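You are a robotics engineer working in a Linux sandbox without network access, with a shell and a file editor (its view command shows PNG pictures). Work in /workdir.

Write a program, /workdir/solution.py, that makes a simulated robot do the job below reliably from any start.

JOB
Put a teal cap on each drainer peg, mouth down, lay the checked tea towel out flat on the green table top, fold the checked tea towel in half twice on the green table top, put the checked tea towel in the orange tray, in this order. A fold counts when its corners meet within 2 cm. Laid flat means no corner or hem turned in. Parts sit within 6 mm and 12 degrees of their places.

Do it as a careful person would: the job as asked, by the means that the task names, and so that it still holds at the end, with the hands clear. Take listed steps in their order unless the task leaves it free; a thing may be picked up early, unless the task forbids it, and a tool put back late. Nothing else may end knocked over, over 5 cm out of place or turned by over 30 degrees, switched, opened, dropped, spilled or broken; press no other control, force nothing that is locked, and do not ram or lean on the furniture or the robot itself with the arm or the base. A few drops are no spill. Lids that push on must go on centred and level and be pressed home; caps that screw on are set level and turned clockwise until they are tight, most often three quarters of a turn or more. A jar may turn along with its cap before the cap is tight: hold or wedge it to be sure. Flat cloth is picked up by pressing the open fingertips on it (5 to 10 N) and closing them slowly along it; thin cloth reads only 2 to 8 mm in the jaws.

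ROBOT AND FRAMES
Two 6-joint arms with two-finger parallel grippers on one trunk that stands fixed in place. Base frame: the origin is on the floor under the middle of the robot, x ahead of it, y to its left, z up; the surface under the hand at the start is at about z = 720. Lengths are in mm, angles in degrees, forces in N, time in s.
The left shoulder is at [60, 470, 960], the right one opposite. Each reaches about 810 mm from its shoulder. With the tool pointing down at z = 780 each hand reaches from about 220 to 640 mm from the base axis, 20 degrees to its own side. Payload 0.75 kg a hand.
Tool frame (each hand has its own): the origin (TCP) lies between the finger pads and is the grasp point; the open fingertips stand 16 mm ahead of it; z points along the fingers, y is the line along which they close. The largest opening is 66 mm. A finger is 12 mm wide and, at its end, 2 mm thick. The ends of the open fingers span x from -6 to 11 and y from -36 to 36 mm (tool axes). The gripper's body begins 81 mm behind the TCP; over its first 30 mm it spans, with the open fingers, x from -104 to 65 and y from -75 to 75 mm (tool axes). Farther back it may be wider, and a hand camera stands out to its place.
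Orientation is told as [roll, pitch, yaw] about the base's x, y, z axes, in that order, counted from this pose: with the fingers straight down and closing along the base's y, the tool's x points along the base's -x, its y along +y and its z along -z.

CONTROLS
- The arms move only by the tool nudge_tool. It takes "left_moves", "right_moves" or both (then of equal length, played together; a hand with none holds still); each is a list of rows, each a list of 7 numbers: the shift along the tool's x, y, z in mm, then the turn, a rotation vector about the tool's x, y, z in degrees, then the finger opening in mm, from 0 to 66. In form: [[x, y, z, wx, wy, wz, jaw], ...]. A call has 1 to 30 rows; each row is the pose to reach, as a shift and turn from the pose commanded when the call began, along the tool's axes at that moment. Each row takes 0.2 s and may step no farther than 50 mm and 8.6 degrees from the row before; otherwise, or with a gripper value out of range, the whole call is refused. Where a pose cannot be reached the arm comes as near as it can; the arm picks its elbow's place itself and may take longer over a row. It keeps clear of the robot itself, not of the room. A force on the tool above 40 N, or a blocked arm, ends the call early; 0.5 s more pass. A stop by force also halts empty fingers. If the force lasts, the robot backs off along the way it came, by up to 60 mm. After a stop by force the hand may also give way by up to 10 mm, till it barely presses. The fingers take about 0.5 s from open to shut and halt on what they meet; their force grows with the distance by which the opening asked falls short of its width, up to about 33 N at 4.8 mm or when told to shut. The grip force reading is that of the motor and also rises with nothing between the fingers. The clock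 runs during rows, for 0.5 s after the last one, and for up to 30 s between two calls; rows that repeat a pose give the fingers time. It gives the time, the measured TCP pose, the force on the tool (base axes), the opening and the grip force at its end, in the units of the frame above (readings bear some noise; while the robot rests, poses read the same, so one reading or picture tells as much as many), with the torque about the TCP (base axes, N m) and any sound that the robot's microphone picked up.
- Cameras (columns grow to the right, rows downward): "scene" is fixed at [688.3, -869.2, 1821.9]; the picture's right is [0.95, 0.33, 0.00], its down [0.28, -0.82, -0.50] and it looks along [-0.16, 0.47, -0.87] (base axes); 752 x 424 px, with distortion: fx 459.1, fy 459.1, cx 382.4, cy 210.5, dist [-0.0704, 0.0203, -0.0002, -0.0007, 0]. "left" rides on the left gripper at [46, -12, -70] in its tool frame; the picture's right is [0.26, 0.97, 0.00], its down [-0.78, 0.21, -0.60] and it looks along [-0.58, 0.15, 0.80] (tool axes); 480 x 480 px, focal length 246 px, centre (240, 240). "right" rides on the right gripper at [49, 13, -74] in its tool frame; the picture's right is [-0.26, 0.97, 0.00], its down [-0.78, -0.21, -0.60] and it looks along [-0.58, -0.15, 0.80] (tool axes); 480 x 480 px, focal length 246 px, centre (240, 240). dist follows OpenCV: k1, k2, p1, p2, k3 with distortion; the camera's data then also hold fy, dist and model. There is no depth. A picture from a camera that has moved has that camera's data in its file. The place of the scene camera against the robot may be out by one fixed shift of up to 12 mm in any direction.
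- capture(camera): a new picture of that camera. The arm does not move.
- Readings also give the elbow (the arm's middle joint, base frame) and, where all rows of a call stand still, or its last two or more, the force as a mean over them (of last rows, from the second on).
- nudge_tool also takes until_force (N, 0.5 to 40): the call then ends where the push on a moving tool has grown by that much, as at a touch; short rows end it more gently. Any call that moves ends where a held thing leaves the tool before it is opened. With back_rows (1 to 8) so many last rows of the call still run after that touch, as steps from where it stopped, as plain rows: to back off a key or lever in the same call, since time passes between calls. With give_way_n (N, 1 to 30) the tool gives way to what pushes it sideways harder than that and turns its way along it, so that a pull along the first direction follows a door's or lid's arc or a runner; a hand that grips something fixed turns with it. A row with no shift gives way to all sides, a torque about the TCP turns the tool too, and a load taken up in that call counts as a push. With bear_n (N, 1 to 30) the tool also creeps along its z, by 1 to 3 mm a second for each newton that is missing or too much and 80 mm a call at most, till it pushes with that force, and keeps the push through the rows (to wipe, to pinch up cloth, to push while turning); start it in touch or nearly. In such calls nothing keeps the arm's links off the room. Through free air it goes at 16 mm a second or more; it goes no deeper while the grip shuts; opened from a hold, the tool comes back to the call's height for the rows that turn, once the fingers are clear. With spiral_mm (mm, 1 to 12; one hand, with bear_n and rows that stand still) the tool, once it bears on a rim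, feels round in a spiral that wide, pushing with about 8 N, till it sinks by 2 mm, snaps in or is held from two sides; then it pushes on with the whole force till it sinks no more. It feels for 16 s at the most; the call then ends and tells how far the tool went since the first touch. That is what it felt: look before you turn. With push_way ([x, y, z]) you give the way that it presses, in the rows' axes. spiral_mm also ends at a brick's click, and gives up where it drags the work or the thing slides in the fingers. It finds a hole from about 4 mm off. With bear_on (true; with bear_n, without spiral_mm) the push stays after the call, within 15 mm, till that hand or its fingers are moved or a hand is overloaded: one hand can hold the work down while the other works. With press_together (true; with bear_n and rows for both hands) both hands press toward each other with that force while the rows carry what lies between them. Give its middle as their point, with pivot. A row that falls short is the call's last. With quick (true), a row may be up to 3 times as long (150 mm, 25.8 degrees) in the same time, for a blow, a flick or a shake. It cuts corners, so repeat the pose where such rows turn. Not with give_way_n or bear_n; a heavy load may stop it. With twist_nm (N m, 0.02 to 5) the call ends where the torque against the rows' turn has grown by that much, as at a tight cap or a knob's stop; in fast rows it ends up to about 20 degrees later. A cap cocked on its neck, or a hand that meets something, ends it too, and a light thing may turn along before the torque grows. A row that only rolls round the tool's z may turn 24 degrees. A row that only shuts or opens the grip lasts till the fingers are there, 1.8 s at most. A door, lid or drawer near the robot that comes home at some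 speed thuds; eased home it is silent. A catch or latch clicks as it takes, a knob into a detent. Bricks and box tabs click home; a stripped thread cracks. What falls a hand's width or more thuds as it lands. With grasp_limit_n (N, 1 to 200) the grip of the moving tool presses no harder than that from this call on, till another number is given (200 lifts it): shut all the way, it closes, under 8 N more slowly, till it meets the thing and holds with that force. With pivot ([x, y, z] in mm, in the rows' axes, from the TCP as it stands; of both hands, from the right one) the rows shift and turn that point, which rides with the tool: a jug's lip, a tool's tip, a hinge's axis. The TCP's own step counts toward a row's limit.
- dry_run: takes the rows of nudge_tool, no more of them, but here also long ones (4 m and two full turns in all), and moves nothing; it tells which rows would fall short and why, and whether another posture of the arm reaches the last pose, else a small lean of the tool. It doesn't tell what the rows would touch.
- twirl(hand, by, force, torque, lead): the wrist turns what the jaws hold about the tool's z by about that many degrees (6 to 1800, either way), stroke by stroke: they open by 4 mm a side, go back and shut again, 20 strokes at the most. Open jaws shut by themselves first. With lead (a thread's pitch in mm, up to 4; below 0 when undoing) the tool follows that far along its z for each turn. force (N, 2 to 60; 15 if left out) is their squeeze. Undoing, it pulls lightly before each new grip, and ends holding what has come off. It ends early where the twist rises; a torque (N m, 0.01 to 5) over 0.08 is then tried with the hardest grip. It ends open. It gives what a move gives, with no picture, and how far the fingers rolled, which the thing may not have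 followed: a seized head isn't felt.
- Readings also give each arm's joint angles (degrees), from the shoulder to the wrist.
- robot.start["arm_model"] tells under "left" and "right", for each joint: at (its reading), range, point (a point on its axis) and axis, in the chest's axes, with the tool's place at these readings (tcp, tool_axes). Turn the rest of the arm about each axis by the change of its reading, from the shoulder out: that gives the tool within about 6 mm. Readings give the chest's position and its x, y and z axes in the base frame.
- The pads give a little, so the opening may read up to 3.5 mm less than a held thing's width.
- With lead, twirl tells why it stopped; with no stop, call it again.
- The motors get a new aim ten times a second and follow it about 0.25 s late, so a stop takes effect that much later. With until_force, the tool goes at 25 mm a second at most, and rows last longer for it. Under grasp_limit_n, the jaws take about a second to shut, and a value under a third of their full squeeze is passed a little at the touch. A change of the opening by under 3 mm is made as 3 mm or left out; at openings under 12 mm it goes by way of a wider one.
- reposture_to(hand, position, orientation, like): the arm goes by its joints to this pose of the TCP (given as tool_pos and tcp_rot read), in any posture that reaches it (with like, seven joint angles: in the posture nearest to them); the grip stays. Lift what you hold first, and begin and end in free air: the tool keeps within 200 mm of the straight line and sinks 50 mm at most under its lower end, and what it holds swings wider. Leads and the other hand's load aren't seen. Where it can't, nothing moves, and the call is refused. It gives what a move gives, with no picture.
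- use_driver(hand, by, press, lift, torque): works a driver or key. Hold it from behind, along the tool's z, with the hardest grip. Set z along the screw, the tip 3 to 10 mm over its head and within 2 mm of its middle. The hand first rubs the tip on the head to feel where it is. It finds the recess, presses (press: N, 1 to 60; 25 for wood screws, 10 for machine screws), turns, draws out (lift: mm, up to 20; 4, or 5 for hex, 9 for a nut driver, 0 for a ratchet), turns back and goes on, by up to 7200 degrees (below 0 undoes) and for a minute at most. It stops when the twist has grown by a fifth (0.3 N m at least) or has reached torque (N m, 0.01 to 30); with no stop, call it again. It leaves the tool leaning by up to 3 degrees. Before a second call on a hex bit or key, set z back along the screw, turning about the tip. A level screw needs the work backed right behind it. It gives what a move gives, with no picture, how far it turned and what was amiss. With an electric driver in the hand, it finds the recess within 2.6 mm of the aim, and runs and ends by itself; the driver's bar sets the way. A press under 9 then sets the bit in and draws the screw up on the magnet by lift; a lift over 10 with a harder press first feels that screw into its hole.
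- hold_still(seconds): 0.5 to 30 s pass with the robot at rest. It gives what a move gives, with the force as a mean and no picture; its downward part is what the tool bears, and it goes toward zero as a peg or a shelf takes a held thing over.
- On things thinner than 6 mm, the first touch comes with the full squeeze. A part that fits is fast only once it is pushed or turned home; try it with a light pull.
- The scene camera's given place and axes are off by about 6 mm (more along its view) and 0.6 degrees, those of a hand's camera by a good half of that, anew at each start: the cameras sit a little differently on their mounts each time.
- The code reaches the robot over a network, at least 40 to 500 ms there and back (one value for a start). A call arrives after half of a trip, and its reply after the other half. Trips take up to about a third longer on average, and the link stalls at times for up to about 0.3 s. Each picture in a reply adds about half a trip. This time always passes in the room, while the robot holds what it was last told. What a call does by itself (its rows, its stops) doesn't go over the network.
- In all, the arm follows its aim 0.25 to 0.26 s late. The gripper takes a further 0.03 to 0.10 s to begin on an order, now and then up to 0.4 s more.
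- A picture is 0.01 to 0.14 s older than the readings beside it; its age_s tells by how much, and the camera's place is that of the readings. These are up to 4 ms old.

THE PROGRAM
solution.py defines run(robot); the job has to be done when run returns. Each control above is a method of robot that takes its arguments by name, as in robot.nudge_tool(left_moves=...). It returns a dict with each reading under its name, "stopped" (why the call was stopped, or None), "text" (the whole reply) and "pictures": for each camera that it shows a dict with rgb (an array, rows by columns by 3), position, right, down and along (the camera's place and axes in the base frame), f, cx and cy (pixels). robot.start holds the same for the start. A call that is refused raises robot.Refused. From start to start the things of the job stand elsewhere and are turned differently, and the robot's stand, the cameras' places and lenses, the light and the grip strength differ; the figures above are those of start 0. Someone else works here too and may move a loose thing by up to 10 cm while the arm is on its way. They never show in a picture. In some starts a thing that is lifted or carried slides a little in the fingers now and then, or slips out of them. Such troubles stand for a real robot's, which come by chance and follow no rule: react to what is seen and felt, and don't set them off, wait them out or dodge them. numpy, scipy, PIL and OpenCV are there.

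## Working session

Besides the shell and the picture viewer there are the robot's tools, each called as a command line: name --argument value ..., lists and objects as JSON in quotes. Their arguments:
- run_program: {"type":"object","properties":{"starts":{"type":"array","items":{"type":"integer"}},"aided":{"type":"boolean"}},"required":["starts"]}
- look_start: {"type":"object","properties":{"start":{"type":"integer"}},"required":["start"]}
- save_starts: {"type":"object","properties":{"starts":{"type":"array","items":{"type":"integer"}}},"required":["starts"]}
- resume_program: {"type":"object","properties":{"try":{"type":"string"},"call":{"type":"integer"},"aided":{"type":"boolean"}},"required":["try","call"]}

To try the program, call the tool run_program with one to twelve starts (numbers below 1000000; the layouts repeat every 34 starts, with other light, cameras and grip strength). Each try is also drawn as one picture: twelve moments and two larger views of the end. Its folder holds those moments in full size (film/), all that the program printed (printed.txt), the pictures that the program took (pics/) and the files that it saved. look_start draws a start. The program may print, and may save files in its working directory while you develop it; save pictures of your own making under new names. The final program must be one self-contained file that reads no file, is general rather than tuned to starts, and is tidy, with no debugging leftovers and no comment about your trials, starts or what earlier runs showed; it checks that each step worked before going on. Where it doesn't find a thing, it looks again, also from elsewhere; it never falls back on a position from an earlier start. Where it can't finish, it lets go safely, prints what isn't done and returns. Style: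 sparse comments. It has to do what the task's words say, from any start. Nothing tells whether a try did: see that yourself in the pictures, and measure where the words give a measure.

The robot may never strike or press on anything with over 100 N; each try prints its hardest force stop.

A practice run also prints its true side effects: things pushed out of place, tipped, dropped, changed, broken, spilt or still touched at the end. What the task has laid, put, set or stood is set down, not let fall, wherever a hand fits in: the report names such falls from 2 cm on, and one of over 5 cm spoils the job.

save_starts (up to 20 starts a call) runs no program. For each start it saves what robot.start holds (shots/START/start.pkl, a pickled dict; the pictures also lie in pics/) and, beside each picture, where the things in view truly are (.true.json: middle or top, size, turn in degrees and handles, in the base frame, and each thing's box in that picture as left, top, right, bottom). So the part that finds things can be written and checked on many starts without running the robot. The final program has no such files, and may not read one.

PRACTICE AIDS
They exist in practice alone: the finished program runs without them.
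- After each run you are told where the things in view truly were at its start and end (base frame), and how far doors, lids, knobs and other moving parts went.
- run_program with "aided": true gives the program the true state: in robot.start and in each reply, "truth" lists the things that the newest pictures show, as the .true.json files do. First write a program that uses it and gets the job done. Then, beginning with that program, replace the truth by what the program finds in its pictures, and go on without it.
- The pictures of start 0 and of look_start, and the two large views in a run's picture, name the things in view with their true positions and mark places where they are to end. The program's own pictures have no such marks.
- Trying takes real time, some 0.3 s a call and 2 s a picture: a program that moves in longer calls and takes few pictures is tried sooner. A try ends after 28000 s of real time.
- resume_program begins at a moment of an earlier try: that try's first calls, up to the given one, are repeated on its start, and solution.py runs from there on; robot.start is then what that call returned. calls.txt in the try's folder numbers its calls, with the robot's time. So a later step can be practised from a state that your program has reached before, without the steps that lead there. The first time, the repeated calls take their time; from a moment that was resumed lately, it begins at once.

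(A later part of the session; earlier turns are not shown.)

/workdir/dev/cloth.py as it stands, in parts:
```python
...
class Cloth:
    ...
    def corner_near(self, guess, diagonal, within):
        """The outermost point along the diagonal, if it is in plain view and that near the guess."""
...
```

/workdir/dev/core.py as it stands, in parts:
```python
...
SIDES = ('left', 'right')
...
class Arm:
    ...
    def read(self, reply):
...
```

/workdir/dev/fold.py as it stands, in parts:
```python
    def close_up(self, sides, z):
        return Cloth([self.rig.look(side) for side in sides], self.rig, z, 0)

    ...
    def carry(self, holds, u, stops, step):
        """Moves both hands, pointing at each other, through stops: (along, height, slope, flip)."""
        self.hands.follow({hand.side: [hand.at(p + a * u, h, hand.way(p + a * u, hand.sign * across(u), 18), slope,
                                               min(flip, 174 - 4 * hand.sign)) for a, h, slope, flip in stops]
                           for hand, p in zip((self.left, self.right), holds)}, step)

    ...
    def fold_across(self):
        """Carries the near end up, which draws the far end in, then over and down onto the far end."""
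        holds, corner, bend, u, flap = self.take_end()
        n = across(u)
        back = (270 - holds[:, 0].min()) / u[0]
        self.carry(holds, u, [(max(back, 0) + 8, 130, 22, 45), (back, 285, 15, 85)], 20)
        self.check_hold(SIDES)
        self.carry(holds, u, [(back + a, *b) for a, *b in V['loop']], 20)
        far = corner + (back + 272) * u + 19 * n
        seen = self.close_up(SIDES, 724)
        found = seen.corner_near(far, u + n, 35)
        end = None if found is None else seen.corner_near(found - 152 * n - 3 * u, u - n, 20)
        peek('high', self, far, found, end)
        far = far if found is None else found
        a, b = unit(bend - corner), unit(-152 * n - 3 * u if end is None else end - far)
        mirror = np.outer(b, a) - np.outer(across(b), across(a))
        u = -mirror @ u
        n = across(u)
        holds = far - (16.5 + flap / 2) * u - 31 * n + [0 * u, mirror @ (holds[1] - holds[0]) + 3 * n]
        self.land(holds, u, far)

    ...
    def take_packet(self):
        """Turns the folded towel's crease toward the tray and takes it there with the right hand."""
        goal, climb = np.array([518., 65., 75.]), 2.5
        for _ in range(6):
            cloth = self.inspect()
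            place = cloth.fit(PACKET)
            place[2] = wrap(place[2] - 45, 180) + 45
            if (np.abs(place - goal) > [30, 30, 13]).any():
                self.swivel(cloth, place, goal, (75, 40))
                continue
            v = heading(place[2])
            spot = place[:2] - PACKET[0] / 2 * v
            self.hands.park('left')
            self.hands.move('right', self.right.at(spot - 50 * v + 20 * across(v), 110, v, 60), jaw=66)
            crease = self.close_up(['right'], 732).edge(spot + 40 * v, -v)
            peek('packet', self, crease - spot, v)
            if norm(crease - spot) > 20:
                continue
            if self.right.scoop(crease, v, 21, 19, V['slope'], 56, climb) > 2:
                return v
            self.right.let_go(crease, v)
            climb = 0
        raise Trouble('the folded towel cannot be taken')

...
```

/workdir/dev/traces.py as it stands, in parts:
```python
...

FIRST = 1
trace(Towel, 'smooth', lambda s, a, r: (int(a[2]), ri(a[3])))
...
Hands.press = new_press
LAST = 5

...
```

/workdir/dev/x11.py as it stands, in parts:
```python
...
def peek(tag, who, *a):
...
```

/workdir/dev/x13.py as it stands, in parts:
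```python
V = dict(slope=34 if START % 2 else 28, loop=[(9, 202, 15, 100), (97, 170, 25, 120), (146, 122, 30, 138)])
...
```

View /workdir/v/high.png

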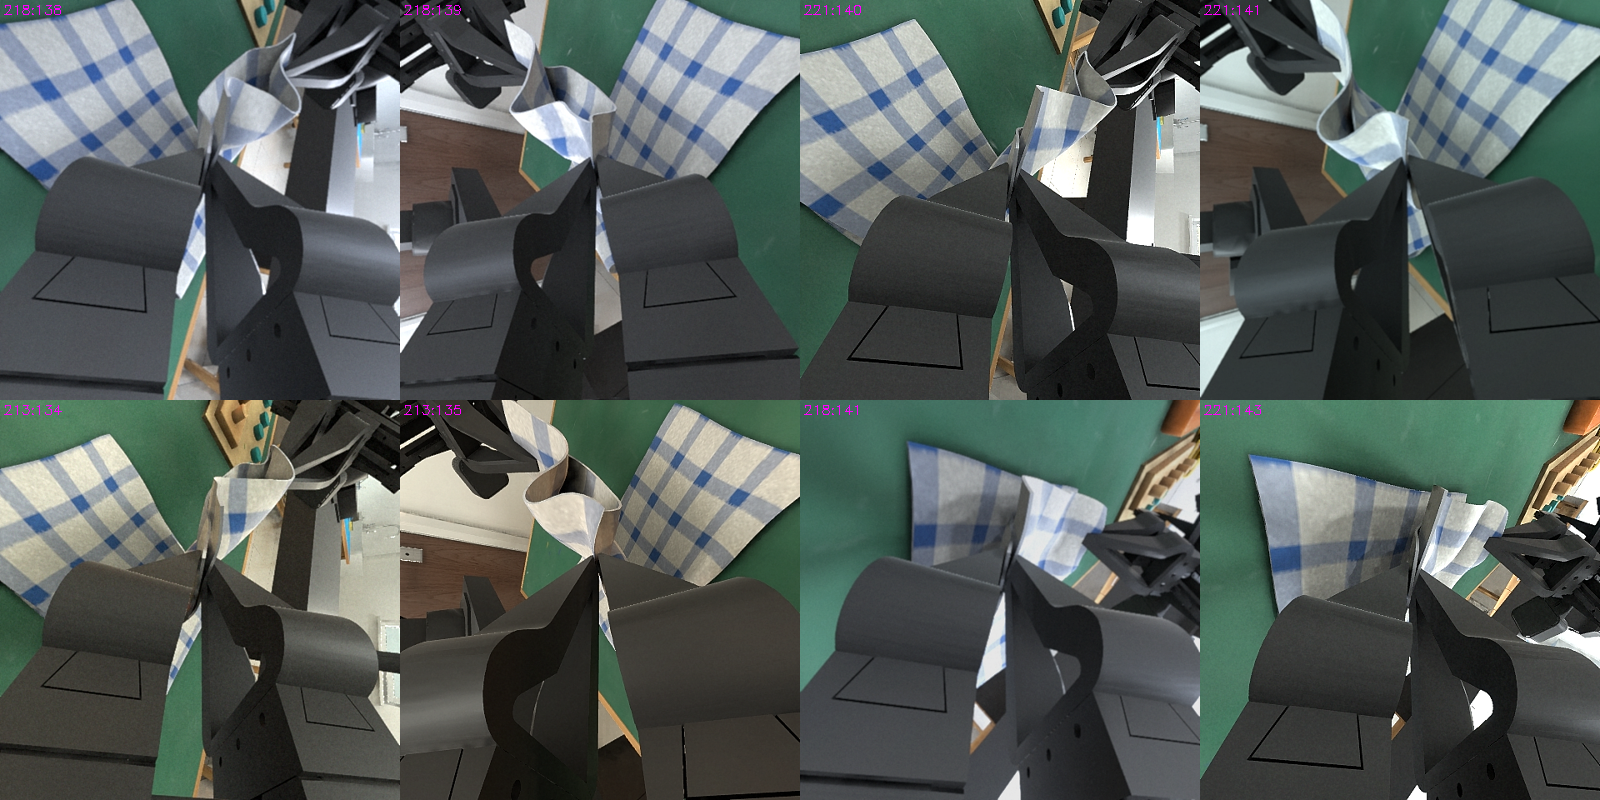

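```bash
cd /workdir && cp dev/fold.py dev/fold_060.py && python3 - <<'E'
p='dev/fold.py'; s=open(p).read()
old=s[s.index("        self.carry(holds, u, [(back + a, *b) for a, *b in V['loop']], 20)"):s.index("        peek('high'")]
new='''        far = corner + (back + 272) * u + 19 * n
        for stops in ([(20, 185, 15, 100), (80, 145, 25, 122), (136, 102, 32, 148)], [(160, 95, 34, 160)]):
            self.carry(holds + back * u, u, stops, 20)
            seen = self.close_up(SIDES, 724)
            found = seen.corner_near(far, u + n, 35)
            end = None if found is None else seen.corner_near(found - 152 * n - 3 * u, u - n, 20)
            if end is not None:
                break
'''
s=s.replace(old,new).replace("V['slope']","34")
open(p,'w').write(s)
E
cat dev/caps.py
```

```text
# ---------------------------------------------------------------- caps

CAP_RADIUS, CAP_HEIGHT = 14., 13.
PEG_TOP, PEG_RADIUS, PEG_PITCH = 764., 9., 50.
SEAT_Z = PEG_TOP + 1.2 - CAP_HEIGHT / 2
DRAINER_SIZE, DRAINER_Z = (260., 60.), 740.
RIMS = np.array([[*13.5 * heading(a), z] for a in range(0, 360, 10) for z in (-6., 6.2)])
LEVEL, IN_HAND, ANYHOW = [20, 20, .01, .01, .01], [5, 1, .7, .01, .01], [20, 20, 20, 60, 60]


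def cap_edges(view, T, reach):
    """Points on the outline of a cap at T that the view can see, and the teal edges near them."""
    ends = RIMS[cv2.convexHull(view.project(apply(T, RIMS)).astype(np.float32), returnPoints=False)[:, 0]]
    sides = np.roll(ends, -1, 0) - ends
    counts = np.maximum(norm(sides) // 2.3, 1).astype(int)
    points = np.concatenate([a + np.outer(np.arange(.5, n) / n, side) for a, side, n in zip(ends, sides, counts)])
    uv, inward = view.normals(apply(T, points), unit(np.repeat(sides, counts, 0)) @ T[:3, :3].T)
    scale = view.f[0] / norm(T[:3, 3] - view.T[:3, 3])
    found, rise = steepest(view.cool, uv, inward, np.ceil(reach * scale))
    seen = view.sees(apply(T, points))
    return points[seen], found[seen], inward[seen] / scale, rise[seen] > .15


def fit_cap(views, T, spread):
    """The pose near T that fits a cap's outline in the views, and the share of the outline that they confirm."""
    guess, x = T, np.zeros(5)

    def posed(x):
        return guess @ nudged([*x * spread, 0])

    def misses(x):
        return np.concatenate([((view.project(apply(posed(x), points)) - found) * inward).sum(1)
                               for view, (points, found, inward, _) in zip(views, edges)])

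    for reach in (6, 4, 2.5, 2):
        edges = [cap_edges(view, posed(x), reach) for view in views]
        clear = np.concatenate([e[3] for e in edges])
        if clear.sum() < 10:
            return guess, 0.
        for _ in range(3):
            r = misses(x)
            J = np.transpose([(misses(x + 1e-3 * d) - r) / 1e-3 for d in np.eye(5)])
            w = clear / (1 + (3 * r / reach) ** 2)
            x = x - np.linalg.solve(J.T @ (w[:, None] * J) + np.eye(5), J.T @ (w * r) + x)
    return posed(x), np.mean(clear / (1 + misses(x) ** 4))


def hollowness(view, T):
    """How much darker than its border the middle of the cap's upper face looks."""
    def shade(radius):
        ring = apply(T, at_height(radius * heading(np.arange(0, 360, 15)).T, CAP_HEIGHT / 2))
        return sample(view.smooth[..., 1], view.project(ring))
    return 1 - np.percentile(shade(6), 30) / max(np.percentile(shade(12.5), 60), 1)


def teal_spots(view):
    return [pixels(blob).mean(0) for blob in blobs(morph(morph(view.teal, cv2.MORPH_CLOSE, 3), cv2.MORPH_OPEN, 1), 25)]


def peg_likeness(views, plan):
    """High where the views agree on a light disc, or a cap, at the height of the pegs' tops."""
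    offsets = np.stack(np.meshgrid(*[np.arange(-12, 12.1, plan.step)] * 2), -1)
    ring = np.exp(-(norm(offsets) - PEG_RADIUS) ** 2 / 1.5)
    ring /= ring.sum()
    total, weight = 0., .3
    for view in views:
        shade, seen = plan.of(view, np.log(view.smooth.sum(2) + 10), PEG_TOP)
        slope = np.stack(np.gradient(shade, plan.step)[::-1], -1) / .03
        slope *= (seen / np.maximum(norm(slope), 1))[..., None]
        total = total - sum(cv2.filter2D(slope[..., k], -1, ring * unit(offsets)[..., k]) for k in (0, 1))
        weight = weight + cv2.filter2D(seen.astype(np.float32), -1, ring)
    return total / weight


def peg_row(place):
    return place[..., None, :2] + PEG_PITCH * np.arange(-2, 3)[:, None] * heading(place[..., 2]).T[..., None, :]


def find_pegs(views, area):
    plan = Plan(area, 30, 1.)
    likeness = peg_likeness(views, plan)
    peaks = (likeness == cv2.dilate(likeness, disc(6))) & (likeness > .2)
    places = np.array([[*p, a] for p in plan.points[peaks] for a in np.arange(0, 180, .5)]).reshape(-1, 3)
    if not len(places):
        return None, 0.
    best = places[plan.at(likeness, peg_row(places)).sum(1).argmax()]
    best = minimize(lambda x: -plan.at(likeness, peg_row(best + x)).sum(), np.zeros(3), method='Powell').x + best
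    return peg_row(best), plan.at(likeness, peg_row(best))


class Caps:
    LOOKOUTS = [([40, 40, 185], 15, -15), ([110, 0, 150], 15, -15), ([-30, 0, 170], 15, -15), ([40, -130, 190], 15, -10),
                ([30, 200, 220], 15, -15), ([220, 0, 230], 15, -5)]

    def __init__(self, hands, rig):
        self.hands, self.rig, self.arm = hands, rig, hands['right']
        self.pegs = None

    def locate_pegs(self):
        views = [v for v in self.rig.views if v.name == 'right']
        for offset, yaw, lean in self.LOOKOUTS:
            self.pegs, likeness = find_pegs(views, rectangle(self.rig.board, BOARD_SIZE))
            if np.min(likeness) > .25:
                return
            views.append(self.look_from(offset, yaw, lean))
        raise Trouble('the pegs are not in sight')

    def follow_pegs(self, view, free):
        """Shifts the row to where this view shows its free pegs; False if it does not show them."""
        plan = Plan(self.pegs, 25, .5)
        likeness = peg_likeness([view], plan)
        pegs = self.pegs[free]
        pegs = pegs[view.sees(at_height(pegs, PEG_TOP))]
        shifts = np.array(list(itertools.product(np.arange(-4, 4.1, .25), repeat=2)))
        score = plan.at(likeness, pegs + shifts[:, None]).sum(1) / max(len(pegs), 1)
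        if score.max() > .2:
            self.pegs = self.pegs + .7 * shifts[score.argmax()]
        return score.max() > .2

    def look_from(self, offset, yaw, lean):
        self.hands.move('right', pose(at_height(self.rig.board, TABLE_Z) + offset, yaw, lean), 40, 66)
        return self.rig.look('right')

    def floor(self, xy):
        drainer = np.r_[self.pegs[2], bearing(self.pegs[4] - self.pegs[0])]
        for place, size, z in ((drainer, DRAINER_SIZE, DRAINER_Z), (self.rig.board, BOARD_SIZE, BOARD_Z),
                               (self.rig.tray, TRAY_SIZE, TRAY_Z)):
            if depth_inside(xy, rectangle(place, size)) > 0:
                return z
        return TABLE_Z

    def covered(self, view):
        """The pegs whose tops are teal in this view."""
        tops = at_height(self.pegs[:, None] + 5 * heading(np.arange(0, 360, 30)).T, PEG_TOP + 1)
        teal = sample(view.teal.astype(np.float32), view.project(tops)) * view.sees(tops)
        return set(np.flatnonzero(teal.mean(1) > .6).tolist())

    def loose_in(self, view):
        """The middles of the caps that lie mouth down off the pegs."""
        loose = []
        for spot in teal_spots(view):
            if norm(self.pegs - view.ground(spot, PEG_TOP)).min() > CAP_RADIUS:
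                z = self.floor(view.ground(spot, BOARD_Z + CAP_HEIGHT)) + CAP_HEIGHT / 2
                T, share = fit_cap([view], frame(at_height(view.ground(spot, z + 5), z)), LEVEL)
                if share > .55 and hollowness(view, T) < .2:
                    loose.append(T[:3, 3])
        return loose

    def take_stock(self):
        capped, loose = set(), []
        for lookout in self.LOOKOUTS:
            view = self.look_from(*lookout)
            capped |= self.covered(view)
            loose += [c for c in self.loose_in(view) if all(norm(c - known) > 15 for known in loose)]
            if len(capped) + len(loose) >= len(self.pegs):
                break
        return [i for i in range(len(self.pegs)) if i not in capped], loose

    def roomy_yaw(self, cap, others):
        """The way to close on a cap that keeps the open fingers farthest from everything else."""
        def room(yaw):
            fingers = cap[:2] + np.outer([-24, 24], heading(yaw + 90))
            clear = [norm(fingers - p[:2]).min() - CAP_RADIUS for p in [*others, *self.pegs] if norm(p[:2] - cap[:2]) > 15]
            step = max(self.floor(p + d) for p in fingers for d in rectangle(np.zeros(3), (12, 12))) > cap[2] - 5.5
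            return min(*clear, 15) - 20 * step - abs(yaw) / 30
        return max(range(-90, 91, 10), key=room)

    def pick(self, cap, others):
        for _ in range(3):
            yaw = self.roomy_yaw(cap, others)
            self.hands.move('right', pose(cap + 52 * UP, yaw), 30, 46)
            others = self.loose_in(self.rig.look('right'))
            if not others:
                return False
            before, cap = cap, min(others, key=lambda c: norm(c - cap))
            if norm(cap - before) < 8:
                break
        else:
            return False
        self.hands.move('right', pose(cap + 13 * UP, yaw), 15, settle=1.2)
        seen = self.loose_in(self.rig.look('right'))
        if any(norm(c - cap) < 4 for c in seen):
            self.hands.move('right', pose(cap - 3 * UP, yaw), 8, settle=1.2)
            self.hands.set_jaws({'right': 0}, grasp_limit_n=15)
            if self.holding():
                return True
        self.let_go()
        return False

    def holding(self):
        return 21 < self.arm.width < 31

    def let_go(self):
        self.hands.set_jaws({'right': 42}, 3)
        self.hands.rise(['right'], 45)

    def held(self, view):
        """The pose of the cap in the hand, in the fingertips' frame."""
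        usual = frame([0, 0, -3], np.diag([-1., 1., -1.]))
        T, share = fit_cap([view], self.arm.tip() @ usual, IN_HAND)
        return np.linalg.inv(self.arm.tip()) @ T if share > .45 else usual

    def lower_onto(self, seat):
        """Lowers the cap toward its seat; False if its rim stands on the peg."""
        self.hands.move('right', shifted(seat, 16 * UP), 8, settle=1.2)
        for height in (5, 2):
            self.hands.move('right', shifted(seat, height * UP), 3)
            above = self.arm.tip()[2, 3] - seat[2, 3]
            if above < 7.5:
                self.hands.move('right', shifted(self.arm.tip(), -above * UP), 4)
                return True
        return False

    def put(self, peg, free):
        """Seats the held cap on the peg, or else sets it down where it was."""
        picked = self.arm.tip()
        for _ in range(4):
            lifted = self.arm.tip()
            lifted[2, 3] = PEG_TOP + 16
            self.hands.follow({'right': [lifted, pose([*self.pegs[peg] + [20, 0], PEG_TOP + 16])]}, 20)
            view = self.rig.look('right')
            if not self.holding():
                break
            self.follow_pegs(view, free)
            if self.lower_onto(frame([*self.pegs[peg], SEAT_Z]) @ np.linalg.inv(self.held(view))):
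                break
        else:
            self.hands.follow({'right': [shifted(self.arm.tip(), 12 * UP), shifted(picked, 52 * UP), picked]}, 12)
        self.let_go()

    def run(self):
        self.hands.park('left')
        self.locate_pegs()
        for _ in range(12):
            free, loose = self.take_stock()
            if not free:
                return
            if not loose:
                raise Trouble('no loose cap is in sight')
            cap = min(loose, key=lambda c: norm(c[:2] - self.pegs[free[0]]))
            if self.pick(cap, loose):
                self.put(free[0], free)
        raise Trouble('the caps do not stay on the pegs')
```

View /workdir/v/side.png

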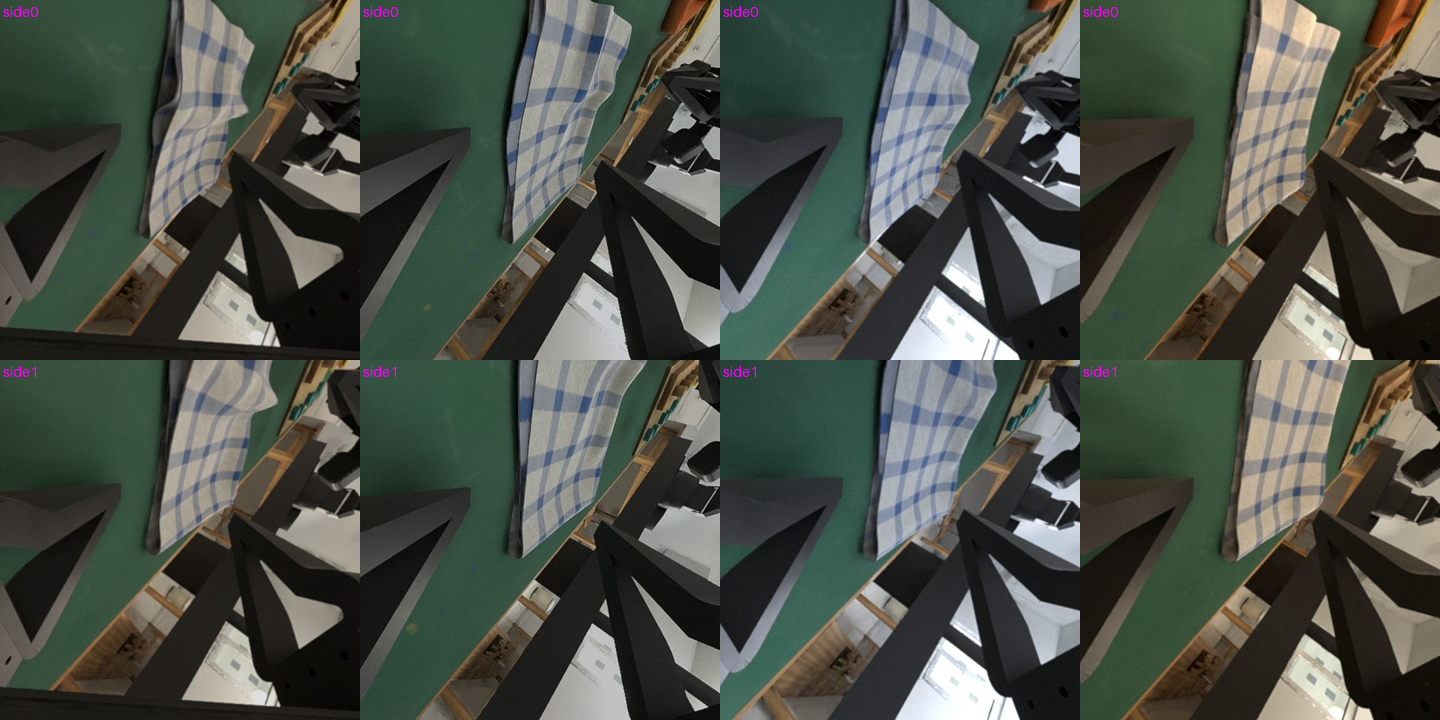

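```bash
cd /workdir && sed -i 's/(16.5 + flap \/ 2)/(17.5 + flap \/ 2)/' dev/fold.py && sed -i 's/^FIRST = 1/FIRST = 0/; s/^LAST = 5/LAST = 9/' dev/traces.py && ./b.sh x11.py && export OMP_NUM_THREADS=1 && timeout 500 python3 dev/fake2.py 040_start1 8 2>&1 | tail -15
```

```text
fast joint right [ 53.  26. 113.  77.  17.  -7.] [ 54.  28. 115. 109.  16. -35.]
t 103.19999999999997
t 158.59999999999994
left [ 10.  -9.  49.   1.  23. -66.] [ 54.  63. 133. 158.  90. 159.]
right [ -15.   13.   47.  -10.   16. -107.] [ 58.  66. 118. 156.  92. 142.]
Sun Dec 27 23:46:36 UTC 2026
```

run_program --starts '[224,225,226,227,228,229,230,231,232,233,234,235]' --aided true

```text
start 224: the program ran to its end; ended at 432 s after 306 calls; force stops 0; side effects: none; picture: runs/061_start224/film.png
truly, at the start (base frame, mm): teal bottle cap middle [285.0, -468.0, 734.0], turned -90.0 degrees; teal bottle cap middle [275.0, -409.0, 734.0], turned -40.0 degrees; teal bottle cap middle [285.0, -350.0, 734.0], turned 10.0 degrees; teal bottle cap middle [275.0, -291.0, 734.0], turned 60.0 degrees; teal bottle cap middle [285.0, -232.0, 734.0], turned 110.0 degrees; checked tea towel middle [430.0, 263.0, 721.0], its own corners [[213.0, 72.0, 721.0], [671.0, 133.0, 722.0], [641.0, 448.0, 721.0], [183.0, 387.0, 718.0]], 100% lying open; green table top top [498.0, -150.0, 720.0], turned -90.0 degrees; orange tray top [563.0, -350.0, 724.0], turned 0.0 degrees; cap drainer middle [370.0, -350.0, 746.0], turned 0.0 degrees; draining board middle [328.0, -350.0, 724.0], turned 0.0 degrees; orange tray middle [563.0, -350.0, 735.0], turned 0.0 degrees; folded yellow t-shirt middle [421.0, -638.0, 751.0], turned -89.0 degrees; folded yellow t-shirt middle [419.0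, -635.0, 730.0], turned -91.0 degrees
truly, at the end (base frame, mm): teal bottle cap middle [369.0, -449.0, 759.0], turned -90.0 degrees; teal bottle cap middle [370.0, -400.0, 759.0], turned -40.0 degrees; teal bottle cap middle [370.0, -350.0, 759.0], turned 10.0 degrees; teal bottle cap middle [371.0, -299.0, 759.0], turned 60.0 degrees; teal bottle cap middle [367.0, -251.0, 759.0], turned 110.0 degrees; checked tea towel middle [564.0, -357.0, 728.0], its own corners [[489.0, -236.0, 725.0], [492.0, -255.0, 728.0], [488.0, -248.0, 729.0], [487.0, -251.0, 725.0]], 26% lying open; green table top top [498.0, -150.0, 720.0], turned -90.0 degrees; orange tray top [563.0, -350.0, 724.0], turned 0.0 degrees; cap drainer middle [370.0, -350.0, 746.0], turned 0.0 degrees; draining board middle [328.0, -350.0, 724.0], turned 0.0 degrees; folded yellow t-shirt middle [421.0, -638.0, 751.0], turned -89.0 degrees; folded yellow t-shirt middle [419.0, -635.0, 730.0], turned -91.0 degrees; orange tray middle [563.0, -350.0, 735.0], turned 0.0 degrees
The job is done.

start 225: the program ran to its end; ended at 452 s after 324 calls; force stops 0; side effects: none; picture: runs/061_start225/film.png
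truly, at the start (base frame, mm): teal bottle cap middle [285.0, -468.0, 734.0], turned -90.0 degrees; teal bottle cap middle [275.0, -409.0, 734.0], turned -40.0 degrees; teal bottle cap middle [285.0, -350.0, 734.0], turned 10.0 degrees; teal bottle cap middle [275.0, -291.0, 734.0], turned 60.0 degrees; teal bottle cap middle [285.0, -232.0, 734.0], turned 110.0 degrees; checked tea towel middle [434.0, 226.0, 721.0], its own corners [[205.0, 49.0, 721.0], [667.0, 82.0, 722.0], [656.0, 398.0, 721.0], [195.0, 364.0, 721.0]], 100% lying open; green table top top [498.0, -150.0, 720.0], turned -90.0 degrees; orange tray top [563.0, -350.0, 724.0], turned 0.0 degrees; cap drainer middle [370.0, -350.0, 746.0], turned 0.0 degrees; draining board middle [328.0, -350.0, 724.0], turned 0.0 degrees; folded yellow t-shirt middle [421.0, -638.0, 751.0], turned -89.0 degrees; folded yellow t-shirt middle [419.0, -635.0, 730.0], turned -91.0 degrees; orange tray middle [563.0, -350.0, 735.0], turned 0.0 degrees
truly, at the end (base frame, mm): teal bottle cap middle [370.0, -451.0, 759.0], turned -90.0 degrees; teal bottle cap middle [371.0, -401.0, 759.0], turned -41.0 degrees; teal bottle cap middle [370.0, -350.0, 759.0], turned 10.0 degrees; teal bottle cap middle [370.0, -299.0, 759.0], turned 60.0 degrees; teal bottle cap middle [370.0, -250.0, 759.0], turned 113.0 degrees; checked tea towel middle [568.0, -358.0, 728.0], its own corners [[484.0, -244.0, 726.0], [491.0, -256.0, 728.0], [485.0, -254.0, 730.0], [486.0, -256.0, 725.0]], 27% lying open; green table top top [498.0, -150.0, 720.0], turned -90.0 degrees; orange tray top [563.0, -350.0, 724.0], turned 0.0 degrees; cap drainer middle [370.0, -350.0, 746.0], turned 0.0 degrees; draining board middle [328.0, -350.0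, 724.0], turned 0.0 degrees; folded yellow t-shirt middle [421.0, -638.0, 751.0], turned -89.0 degrees; folded yellow t-shirt middle [419.0, -635.0, 730.0], turned -91.0 degrees; orange tray middle [563.0, -350.0, 735.0], turned 0.0 degrees
The job is done.

start 226: the program ran to its end; ended at 425 s after 312 calls; force stops 0; side effects: none; picture: runs/061_start226/film.png
truly, at the start (base frame, mm): teal bottle cap middle [335.0, -518.0, 734.0], turned -90.0 degrees; teal bottle cap middle [325.0, -459.0, 734.0], turned -40.0 degrees; teal bottle cap middle [335.0, -400.0, 734.0], turned 10.0 degrees; teal bottle cap middle [325.0, -341.0, 734.0], turned 60.0 degrees; teal bottle cap middle [335.0, -282.0, 734.0], turned 110.0 degrees; checked tea towel middle [455.0, 212.0, 720.0], its own corners [[240.0, 19.0, 721.0], [698.0, 85.0, 722.0], [664.0, 400.0, 721.0], [225.0, 333.0, 688.0]], 100% lying open; green table top top [548.0, -200.0, 720.0], turned -90.0 degrees; orange tray top [613.0, -400.0, 724.0], turned 0.0 degrees; draining board middle [378.0, -400.0, 724.0], turned 0.0 degrees; cap drainer middle [420.0, -400.0, 746.0], turned 0.0 degrees; folded yellow t-shirt middle [471.0, -688.0, 751.0], turned -89.0 degrees; folded yellow t-shirt middle [469.0, -685.0, 730.0], turned -91.0 degrees; orange tray middle [613.0, -400.0, 735.0], turned 0.0 degrees
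truly, at the end (base frame, mm): teal bottle cap middle [420.0, -500.0, 759.0], turned -91.0 degrees; teal bottle cap middle [419.0, -450.0, 759.0], turned -46.0 degrees; teal bottle cap middle [419.0, -400.0, 759.0], turned 10.0 degrees; teal bottle cap middle [422.0, -350.0, 759.0], turned 60.0 degrees; teal bottle cap middle [419.0, -301.0, 759.0], turned 111.0 degrees; checked tea towel middle [614.0, -422.0, 728.0], its own corners [[535.0, -312.0, 725.0], [540.0, -313.0, 727.0], [536.0, -308.0, 728.0], [533.0, -329.0, 725.0]], 27% lying open; green table top top [548.0, -200.0, 720.0], turned -90.0 degrees; orange tray top [613.0, -401.0, 724.0], turned 0.0 degrees; draining board middle [378.0, -400.0, 724.0], turned 0.0 degrees; cap drainer middle [420.0, -400.0, 746.0], turned 0.0 degrees; orange tray middle [613.0, -401.0, 735.0], turned 0.0 degrees; folded yellow t-shirt middle [471.0, -688.0, 751.0], turned -89.0 degrees; folded yellow t-shirt middle [469.0, -685.0, 730.0], turned -91.0 degrees
The job is done.

start 227: the program ran to its end; ended at 590 s after 358 calls; force stops 2, the hardest at 44 N; side effects: none; picture: runs/061_start227/film.png
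truly, at the start (base frame, mm): teal bottle cap middle [285.0, -468.0, 734.0], turned -90.0 degrees; teal bottle cap middle [275.0, -409.0, 734.0], turned -40.0 degrees; teal bottle cap middle [285.0, -350.0, 734.0], turned 10.0 degrees; teal bottle cap middle [275.0, -291.0, 734.0], turned 60.0 degrees; teal bottle cap middle [285.0, -232.0, 734.0], turned 110.0 degrees; checked tea towel middle [405.0, 234.0, 720.0], its own corners [[173.0, 145.0, 662.0], [575.0, 20.0, 722.0], [672.0, 321.0, 721.0], [226.0, 445.0, 721.0]], 100% lying open; green table top top [498.0, -150.0, 720.0], turned -90.0 degrees; orange tray top [563.0, -350.0, 724.0], turned 0.0 degrees; cap drainer middle [370.0, -350.0, 746.0], turned 0.0 degrees; draining board middle [328.0, -350.0, 724.0], turned 0.0 degrees; orange tray middle [563.0, -350.0, 735.0], turned 0.0 degrees; folded yellow t-shirt middle [421.0, -638.0, 751.0], turned -89.0 degrees; folded yellow t-shirt middle [419.0, -635.0, 730.0], turned -91.0 degrees
truly, at the end (base frame, mm): teal bottle cap middle [370.0, -450.0, 759.0], turned -104.0 degrees; teal bottle cap middle [370.0, -400.0, 759.0], turned -40.0 degrees; teal bottle cap middle [370.0, -350.0, 759.0], turned 11.0 degrees; teal bottle cap middle [370.0, -301.0, 759.0], turned 60.0 degrees; teal bottle cap middle [369.0, -250.0, 759.0], turned 109.0 degrees; checked tea towel middle [563.0, -364.0, 728.0], its own corners [[483.0, -244.0, 726.0], [478.0, -272.0, 728.0], [473.0, -268.0, 729.0], [482.0, -259.0, 725.0]], 27% lying open; green table top top [498.0, -150.0, 720.0], turned -90.0 degrees; orange tray top [563.0, -350.0, 724.0], turned 0.0 degrees; cap drainer middle [370.0, -350.0, 746.0], turned 0.0 degrees; draining board middle [328.0, -350.0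, 724.0], turned 0.0 degrees; folded yellow t-shirt middle [421.0, -638.0, 751.0], turned -89.0 degrees; folded yellow t-shirt middle [419.0, -635.0, 730.0], turned -91.0 degrees; orange tray middle [563.0, -350.0, 735.0], turned 0.0 degrees
The job is done.

start 228: the program ran to its end; ended at 517 s after 344 calls; force stops 0; side effects: none; picture: runs/061_start228/film.png
truly, at the start (base frame, mm): teal bottle cap middle [335.0, -518.0, 734.0], turned -90.0 degrees; teal bottle cap middle [325.0, -459.0, 734.0], turned -40.0 degrees; teal bottle cap middle [335.0, -400.0, 734.0], turned 10.0 degrees; teal bottle cap middle [325.0, -341.0, 734.0], turned 60.0 degrees; teal bottle cap middle [335.0, -282.0, 734.0], turned 110.0 degrees; checked tea towel middle [437.0, 209.0, 719.0], its own corners [[229.0, 123.0, 641.0], [603.0, -8.0, 722.0], [704.0, 292.0, 721.0], [260.0, 422.0, 717.0]], 99% lying open; green table top top [548.0, -200.0, 720.0], turned -90.0 degrees; orange tray top [613.0, -400.0, 724.0], turned 0.0 degrees; cap drainer middle [420.0, -400.0, 746.0], turned 0.0 degrees; draining board middle [378.0, -400.0, 724.0], turned 0.0 degrees; folded yellow t-shirt middle [471.0, -688.0, 751.0], turned -89.0 degrees; orange tray middle [613.0, -400.0, 735.0], turned 0.0 degrees; folded yellow t-shirt middle [469.0, -685.0, 730.0], turned -91.0 degrees
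truly, at the end (base frame, mm): teal bottle cap middle [422.0, -501.0, 759.0], turned -92.0 degrees; teal bottle cap middle [422.0, -450.0, 759.0], turned -43.0 degrees; teal bottle cap middle [422.0, -400.0, 759.0], turned 11.0 degrees; teal bottle cap middle [420.0, -350.0, 759.0], turned 61.0 degrees; teal bottle cap middle [419.0, -299.0, 759.0], turned 110.0 degrees; checked tea towel middle [615.0, -413.0, 729.0], its own corners [[536.0, -291.0, 725.0], [532.0, -323.0, 728.0], [531.0, -310.0, 729.0], [534.0, -309.0, 725.0]], 26% lying open; green table top top [548.0, -200.0, 720.0], turned -90.0 degrees; orange tray top [613.0, -400.0, 724.0], turned 0.0 degrees; draining board middle [378.0, -400.0, 724.0], turned 0.0 degrees; cap drainer middle [420.0, -400.0, 746.0], turned 0.0 degrees; orange tray middle [613.0, -400.0, 735.0], turned 0.0 degrees; folded yellow t-shirt middle [471.0, -688.0, 751.0], turned -89.0 degrees; folded yellow t-shirt middle [469.0, -685.0, 730.0], turned -91.0 degrees
The job is done.

start 229: the program ran to its end; ended at 445 s after 323 calls; force stops 0; side effects: none; picture: runs/061_start229/film.png
truly, at the start (base frame, mm): teal bottle cap middle [285.0, -468.0, 734.0], turned -90.0 degrees; teal bottle cap middle [275.0, -409.0, 734.0], turned -40.0 degrees; teal bottle cap middle [285.0, -350.0, 734.0], turned 10.0 degrees; teal bottle cap middle [275.0, -291.0, 734.0], turned 60.0 degrees; teal bottle cap middle [285.0, -232.0, 734.0], turned 110.0 degrees; checked tea towel middle [390.0, 204.0, 719.0], its own corners [[178.0, 77.0, 660.0], [587.0, 15.0, 722.0], [641.0, 327.0, 721.0], [184.0, 388.0, 715.0]], 100% lying open; green table top top [498.0, -150.0, 720.0], turned -90.0 degrees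; orange tray top [563.0, -350.0, 724.0], turned 0.0 degrees; cap drainer middle [370.0, -350.0, 746.0], turned 0.0 degrees; draining board middle [328.0, -350.0, 724.0], turned 0.0 degrees; orange tray middle [563.0, -350.0, 735.0], turned 0.0 degrees; folded yellow t-shirt middle [421.0, -638.0, 751.0], turned -89.0 degrees; folded yellow t-shirt middle [419.0, -635.0, 730.0], turned -91.0 degrees
truly, at the end (base frame, mm): teal bottle cap middle [371.0, -450.0, 759.0], turned -78.0 degrees; teal bottle cap middle [369.0, -401.0, 759.0], turned -47.0 degrees; teal bottle cap middle [370.0, -351.0, 759.0], turned 10.0 degrees; teal bottle cap middle [368.0, -301.0, 759.0], turned 61.0 degrees; teal bottle cap middle [371.0, -248.0, 759.0], turned 104.0 degrees; checked tea towel middle [559.0, -360.0, 728.0], its own corners [[486.0, -238.0, 726.0], [487.0, -254.0, 728.0], [483.0, -250.0, 730.0], [485.0, -252.0, 725.0]], 27% lying open; green table top top [498.0, -150.0, 720.0], turned -90.0 degrees; orange tray top [563.0, -350.0, 724.0], turned 0.0 degrees; cap drainer middle [370.0, -350.0, 746.0], turned 0.0 degrees; draining board middle [328.0, -350.0, 724.0], turned 0.0 degrees; folded yellow t-shirt middle [421.0, -638.0, 751.0], turned -89.0 degrees; folded yellow t-shirt middle [419.0, -635.0, 730.0], turned -91.0 degrees; orange tray middle [563.0, -350.0, 735.0], turned 0.0 degrees
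The job is done.

start 230: the program ran to its end; ended at 444 s after 319 calls; force stops 0; side effects: none; picture: runs/061_start230/film.png
truly, at the start (base frame, mm): teal bottle cap middle [285.0, -468.0, 734.0], turned -90.0 degrees; teal bottle cap middle [275.0, -409.0, 734.0], turned -40.0 degrees; teal bottle cap middle [285.0, -350.0, 734.0], turned 10.0 degrees; teal bottle cap middle [275.0, -291.0, 734.0], turned 60.0 degrees; teal bottle cap middle [285.0, -232.0, 734.0], turned 110.0 degrees; checked tea towel middle [398.0, 240.0, 719.0], its own corners [[175.0, 172.0, 649.0], [551.0, 13.0, 722.0], [671.0, 306.0, 721.0], [236.0, 464.0, 720.0]], 100% lying open; green table top top [498.0, -150.0, 720.0], turned -90.0 degrees; orange tray top [563.0, -350.0, 724.0], turned 0.0 degrees; cap drainer middle [370.0, -350.0, 746.0], turned 0.0 degrees; draining board middle [328.0, -350.0, 724.0], turned 0.0 degrees; orange tray middle [563.0, -350.0, 735.0], turned 0.0 degrees; folded yellow t-shirt middle [421.0, -638.0, 751.0], turned -89.0 degrees; folded yellow t-shirt middle [419.0, -635.0, 730.0], turned -91.0 degrees
truly, at the end (base frame, mm): teal bottle cap middle [369.0, -449.0, 759.0], turned -90.0 degrees; teal bottle cap middle [369.0, -400.0, 759.0], turned -40.0 degrees; teal bottle cap middle [369.0, -350.0, 759.0], turned 10.0 degrees; teal bottle cap middle [371.0, -299.0, 759.0], turned 60.0 degrees; teal bottle cap middle [370.0, -249.0, 759.0], turned 110.0 degrees; checked tea towel middle [567.0, -362.0, 729.0], its own corners [[485.0, -242.0, 726.0], [486.0, -270.0, 728.0], [480.0, -267.0, 730.0], [484.0, -257.0, 725.0]], 27% lying open; green table top top [498.0, -150.0, 720.0], turned -90.0 degrees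; orange tray top [563.0, -350.0, 724.0], turned 0.0 degrees; cap drainer middle [370.0, -350.0, 746.0], turned 0.0 degrees; draining board middle [328.0, -350.0, 724.0], turned 0.0 degrees; folded yellow t-shirt middle [421.0, -638.0, 751.0], turned -89.0 degrees; folded yellow t-shirt middle [419.0, -635.0, 730.0], turned -91.0 degrees; orange tray middle [563.0, -350.0, 735.0], turned 0.0 degrees
The job is done.

start 231: the program ran to its end; ended at 477 s after 324 calls; force stops 0; side effects: none; picture: runs/061_start231/film.png
truly, at the start (base frame, mm): teal bottle cap middle [285.0, -468.0, 734.0], turned -90.0 degrees; teal bottle cap middle [275.0, -409.0, 734.0], turned -40.0 degrees; teal bottle cap middle [285.0, -350.0, 734.0], turned 10.0 degrees; teal bottle cap middle [275.0, -291.0, 734.0], turned 60.0 degrees; teal bottle cap middle [285.0, -232.0, 734.0], turned 110.0 degrees; checked tea towel middle [391.0, 251.0, 719.0], its own corners [[180.0, 104.0, 671.0], [603.0, 79.0, 722.0], [632.0, 394.0, 721.0], [177.0, 418.0, 703.0]], 100% lying open; green table top top [498.0, -150.0, 720.0], turned -90.0 degrees; orange tray top [563.0, -350.0, 724.0], turned 0.0 degrees; cap drainer middle [370.0, -350.0, 746.0], turned 0.0 degrees; draining board middle [328.0, -350.0, 724.0], turned 0.0 degrees; folded yellow t-shirt middle [421.0, -638.0, 751.0], turned -89.0 degrees; folded yellow t-shirt middle [419.0, -635.0, 730.0], turned -91.0 degrees; orange tray middle [563.0, -350.0, 735.0], turned 0.0 degrees
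truly, at the end (base frame, mm): teal bottle cap middle [371.0, -449.0, 759.0], turned -90.0 degrees; teal bottle cap middle [369.0, -399.0, 759.0], turned -40.0 degrees; teal bottle cap middle [370.0, -351.0, 759.0], turned 9.0 degrees; teal bottle cap middle [370.0, -299.0, 759.0], turned 61.0 degrees; teal bottle cap middle [370.0, -250.0, 759.0], turned 110.0 degrees; checked tea towel middle [568.0, -356.0, 729.0], its own corners [[489.0, -236.0, 725.0], [487.0, -264.0, 728.0], [484.0, -253.0, 728.0], [488.0, -253.0, 725.0]], 26% lying open; green table top top [498.0, -150.0, 720.0], turned -90.0 degrees; orange tray top [563.0, -350.0, 724.0], turned 0.0 degrees; cap drainer middle [370.0, -350.0, 746.0], turned 0.0 degrees; draining board middle [328.0, -350.0, 724.0], turned 0.0 degrees; folded yellow t-shirt middle [421.0, -638.0, 751.0], turned -89.0 degrees; folded yellow t-shirt middle [419.0, -635.0, 730.0], turned -91.0 degrees; orange tray middle [563.0, -350.0, 735.0], turned 0.0 degrees
The job is done.

start 232: the program ran to its end; ended at 467 s after 309 calls; force stops 0; side effects: none; picture: runs/061_start232/film.png
truly, at the start (base frame, mm): teal bottle cap middle [335.0, -518.0, 734.0], turned -90.0 degrees; teal bottle cap middle [325.0, -459.0, 734.0], turned -40.0 degrees; teal bottle cap middle [335.0, -400.0, 734.0], turned 10.0 degrees; teal bottle cap middle [325.0, -341.0, 734.0], turned 60.0 degrees; teal bottle cap middle [335.0, -282.0, 734.0], turned 110.0 degrees; checked tea towel middle [485.0, 167.0, 721.0], its own corners [[268.0, -24.0, 721.0], [727.0, 38.0, 722.0], [696.0, 353.0, 721.0], [237.0, 291.0, 720.0]], 100% lying open; green table top top [548.0, -200.0, 720.0], turned -90.0 degrees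; orange tray top [613.0, -400.0, 724.0], turned 0.0 degrees; draining board middle [378.0, -400.0, 724.0], turned 0.0 degrees; cap drainer middle [420.0, -400.0, 746.0], turned 0.0 degrees; orange tray middle [613.0, -400.0, 735.0], turned 0.0 degrees; folded yellow t-shirt middle [471.0, -688.0, 751.0], turned -89.0 degrees; folded yellow t-shirt middle [469.0, -685.0, 730.0], turned -91.0 degrees
truly, at the end (base frame, mm): teal bottle cap middle [419.0, -499.0, 759.0], turned -90.0 degrees; teal bottle cap middle [421.0, -450.0, 759.0], turned -40.0 degrees; teal bottle cap middle [422.0, -399.0, 759.0], turned 10.0 degrees; teal bottle cap middle [420.0, -348.0, 759.0], turned 60.0 degrees; teal bottle cap middle [418.0, -299.0, 759.0], turned 110.0 degrees; checked tea towel middle [617.0, -421.0, 728.0], its own corners [[546.0, -301.0, 726.0], [542.0, -314.0, 728.0], [536.0, -314.0, 730.0], [545.0, -317.0, 725.0]], 27% lying open; green table top top [548.0, -200.0, 720.0], turned -90.0 degrees; orange tray top [613.0, -400.0, 724.0], turned 0.0 degrees; draining board middle [378.0, -400.0, 724.0], turned 0.0 degrees; cap drainer middle [420.0, -400.0, 746.0], turned 0.0 degrees; orange tray middle [613.0, -400.0, 735.0], turned 0.0 degrees; folded yellow t-shirt middle [471.0, -688.0, 751.0], turned -89.0 degrees; folded yellow t-shirt middle [469.0, -685.0, 730.0], turned -91.0 degrees
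The job is done.

start 233: the program ran to its end; ended at 453 s after 319 calls; force stops 0; side effects: none; picture: runs/061_start233/film.png
truly, at the start (base frame, mm): teal bottle cap middle [335.0, -518.0, 734.0], turned -90.0 degrees; teal bottle cap middle [325.0, -459.0, 734.0], turned -40.0 degrees; teal bottle cap middle [335.0, -400.0, 734.0], turned 10.0 degrees; teal bottle cap middle [325.0, -341.0, 734.0], turned 60.0 degrees; teal bottle cap middle [335.0, -282.0, 734.0], turned 110.0 degrees; checked tea towel middle [456.0, 208.0, 720.0], its own corners [[224.0, 43.0, 705.0], [681.0, 52.0, 722.0], [687.0, 368.0, 721.0], [226.0, 359.0, 712.0]], 100% lying open; green table top top [548.0, -200.0, 720.0], turned -90.0 degrees; orange tray top [613.0, -400.0, 724.0], turned 0.0 degrees; draining board middle [378.0, -400.0, 724.0], turned 0.0 degrees; cap drainer middle [420.0, -400.0, 746.0], turned 0.0 degrees; orange tray middle [613.0, -400.0, 735.0], turned 0.0 degrees; folded yellow t-shirt middle [471.0, -688.0, 751.0], turned -89.0 degrees; folded yellow t-shirt middle [469.0, -685.0, 730.0], turned -91.0 degrees
truly, at the end (base frame, mm): teal bottle cap middle [421.0, -500.0, 759.0], turned -90.0 degrees; teal bottle cap middle [422.0, -450.0, 759.0], turned -40.0 degrees; teal bottle cap middle [419.0, -400.0, 759.0], turned 11.0 degrees; teal bottle cap middle [421.0, -349.0, 759.0], turned 59.0 degrees; teal bottle cap middle [420.0, -298.0, 759.0], turned 109.0 degrees; checked tea towel middle [612.0, -411.0, 728.0], its own corners [[536.0, -293.0, 726.0], [534.0, -306.0, 728.0], [530.0, -306.0, 730.0], [535.0, -307.0, 725.0]], 27% lying open; green table top top [548.0, -200.0, 720.0], turned -90.0 degrees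; orange tray top [613.0, -400.0, 724.0], turned 0.0 degrees; draining board middle [378.0, -400.0, 724.0], turned 0.0 degrees; cap drainer middle [420.0, -400.0, 746.0], turned 0.0 degrees; orange tray middle [613.0, -400.0, 735.0], turned 0.0 degrees; folded yellow t-shirt middle [471.0, -688.0, 751.0], turned -89.0 degrees; folded yellow t-shirt middle [469.0, -685.0, 730.0], turned -91.0 degrees
The job is done.

start 234: the program ran to its end; ended at 518 s after 320 calls; force stops 0; side effects: none; picture: runs/061_start234/film.png
truly, at the start (base frame, mm): teal bottle cap middle [335.0, -518.0, 734.0], turned -90.0 degrees; teal bottle cap middle [325.0, -459.0, 734.0], turned -40.0 degrees; teal bottle cap middle [335.0, -400.0, 734.0], turned 10.0 degrees; teal bottle cap middle [325.0, -341.0, 734.0], turned 60.0 degrees; teal bottle cap middle [335.0, -282.0, 734.0], turned 110.0 degrees; checked tea towel middle [460.0, 200.0, 720.0], its own corners [[220.0, 91.0, 676.0], [645.0, -2.0, 722.0], [720.0, 306.0, 721.0], [267.0, 398.0, 721.0]], 100% lying open; green table top top [548.0, -200.0, 720.0], turned -90.0 degrees; orange tray top [613.0, -400.0, 724.0], turned 0.0 degrees; draining board middle [378.0, -400.0, 724.0], turned 0.0 degrees; cap drainer middle [420.0, -400.0, 746.0], turned 0.0 degrees
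truly, at the end (base frame, mm): teal bottle cap middle [421.0, -500.0, 759.0], turned -89.0 degrees; teal bottle cap middle [421.0, -450.0, 759.0], turned -39.0 degrees; teal bottle cap middle [420.0, -400.0, 759.0], turned 10.0 degrees; teal bottle cap middle [421.0, -350.0, 759.0], turned 60.0 degrees; teal bottle cap middle [421.0, -299.0, 759.0], turned 111.0 degrees; checked tea towel middle [621.0, -407.0, 728.0], its own corners [[546.0, -288.0, 726.0], [552.0, -301.0, 728.0], [546.0, -297.0, 730.0], [545.0, -300.0, 725.0]], 26% lying open; green table top top [548.0, -200.0, 720.0], turned -90.0 degrees; orange tray top [613.0, -400.0, 724.0], turned 0.0 degrees; draining board middle [378.0, -400.0, 724.0], turned 0.0 degrees; cap drainer middle [420.0, -400.0, 746.0], turned 0.0 degrees; orange tray middle [613.0, -400.0, 735.0], turned 0.0 degrees; folded yellow t-shirt middle [471.0, -688.0, 751.0], turned -89.0 degrees; folded yellow t-shirt middle [469.0, -685.0, 730.0], turned -91.0 degrees
The job is done.

start 235: the program ran to its end; ended at 514 s after 335 calls; force stops 0; side effects: none; picture: runs/061_start235/film.png
truly, at the start (base frame, mm): teal bottle cap middle [285.0, -468.0, 734.0], turned -90.0 degrees; teal bottle cap middle [275.0, -409.0, 734.0], turned -40.0 degrees; teal bottle cap middle [285.0, -350.0, 734.0], turned 10.0 degrees; teal bottle cap middle [275.0, -291.0, 734.0], turned 60.0 degrees; teal bottle cap middle [285.0, -232.0, 734.0], turned 110.0 degrees; checked tea towel middle [446.0, 260.0, 721.0], its own corners [[183.0, 140.0, 720.0], [639.0, 66.0, 722.0], [702.0, 376.0, 721.0], [245.0, 450.0, 721.0]], 100% lying open; green table top top [498.0, -150.0, 720.0], turned -90.0 degrees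; orange tray top [563.0, -350.0, 724.0], turned 0.0 degrees; cap drainer middle [370.0, -350.0, 746.0], turned 0.0 degrees; draining board middle [328.0, -350.0, 724.0], turned 0.0 degrees; folded yellow t-shirt middle [421.0, -638.0, 751.0], turned -89.0 degrees; orange tray middle [563.0, -350.0, 735.0], turned 0.0 degrees; folded yellow t-shirt middle [419.0, -635.0, 730.0], turned -91.0 degrees
truly, at the end (base frame, mm): teal bottle cap middle [370.0, -450.0, 759.0], turned -91.0 degrees; teal bottle cap middle [371.0, -399.0, 759.0], turned -41.0 degrees; teal bottle cap middle [372.0, -350.0, 759.0], turned 10.0 degrees; teal bottle cap middle [370.0, -298.0, 759.0], turned 60.0 degrees; teal bottle cap middle [370.0, -250.0, 759.0], turned 110.0 degrees; checked tea towel middle [565.0, -371.0, 728.0], its own corners [[495.0, -251.0, 725.0], [497.0, -260.0, 728.0], [490.0, -260.0, 729.0], [493.0, -264.0, 725.0]], 26% lying open; green table top top [498.0, -150.0, 720.0], turned -90.0 degrees; orange tray top [563.0, -350.0, 724.0], turned 0.0 degrees; cap drainer middle [370.0, -350.0, 746.0], turned 0.0 degrees; draining board middle [328.0, -350.0, 724.0], turned 0.0 degrees; folded yellow t-shirt middle [421.0, -638.0, 751.0], turned -89.0 degrees; folded yellow t-shirt middle [419.0, -635.0, 730.0], turned -91.0 degrees; orange tray middle [563.0, -350.0, 735.0], turned 0.0 degrees
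The job is done.
```

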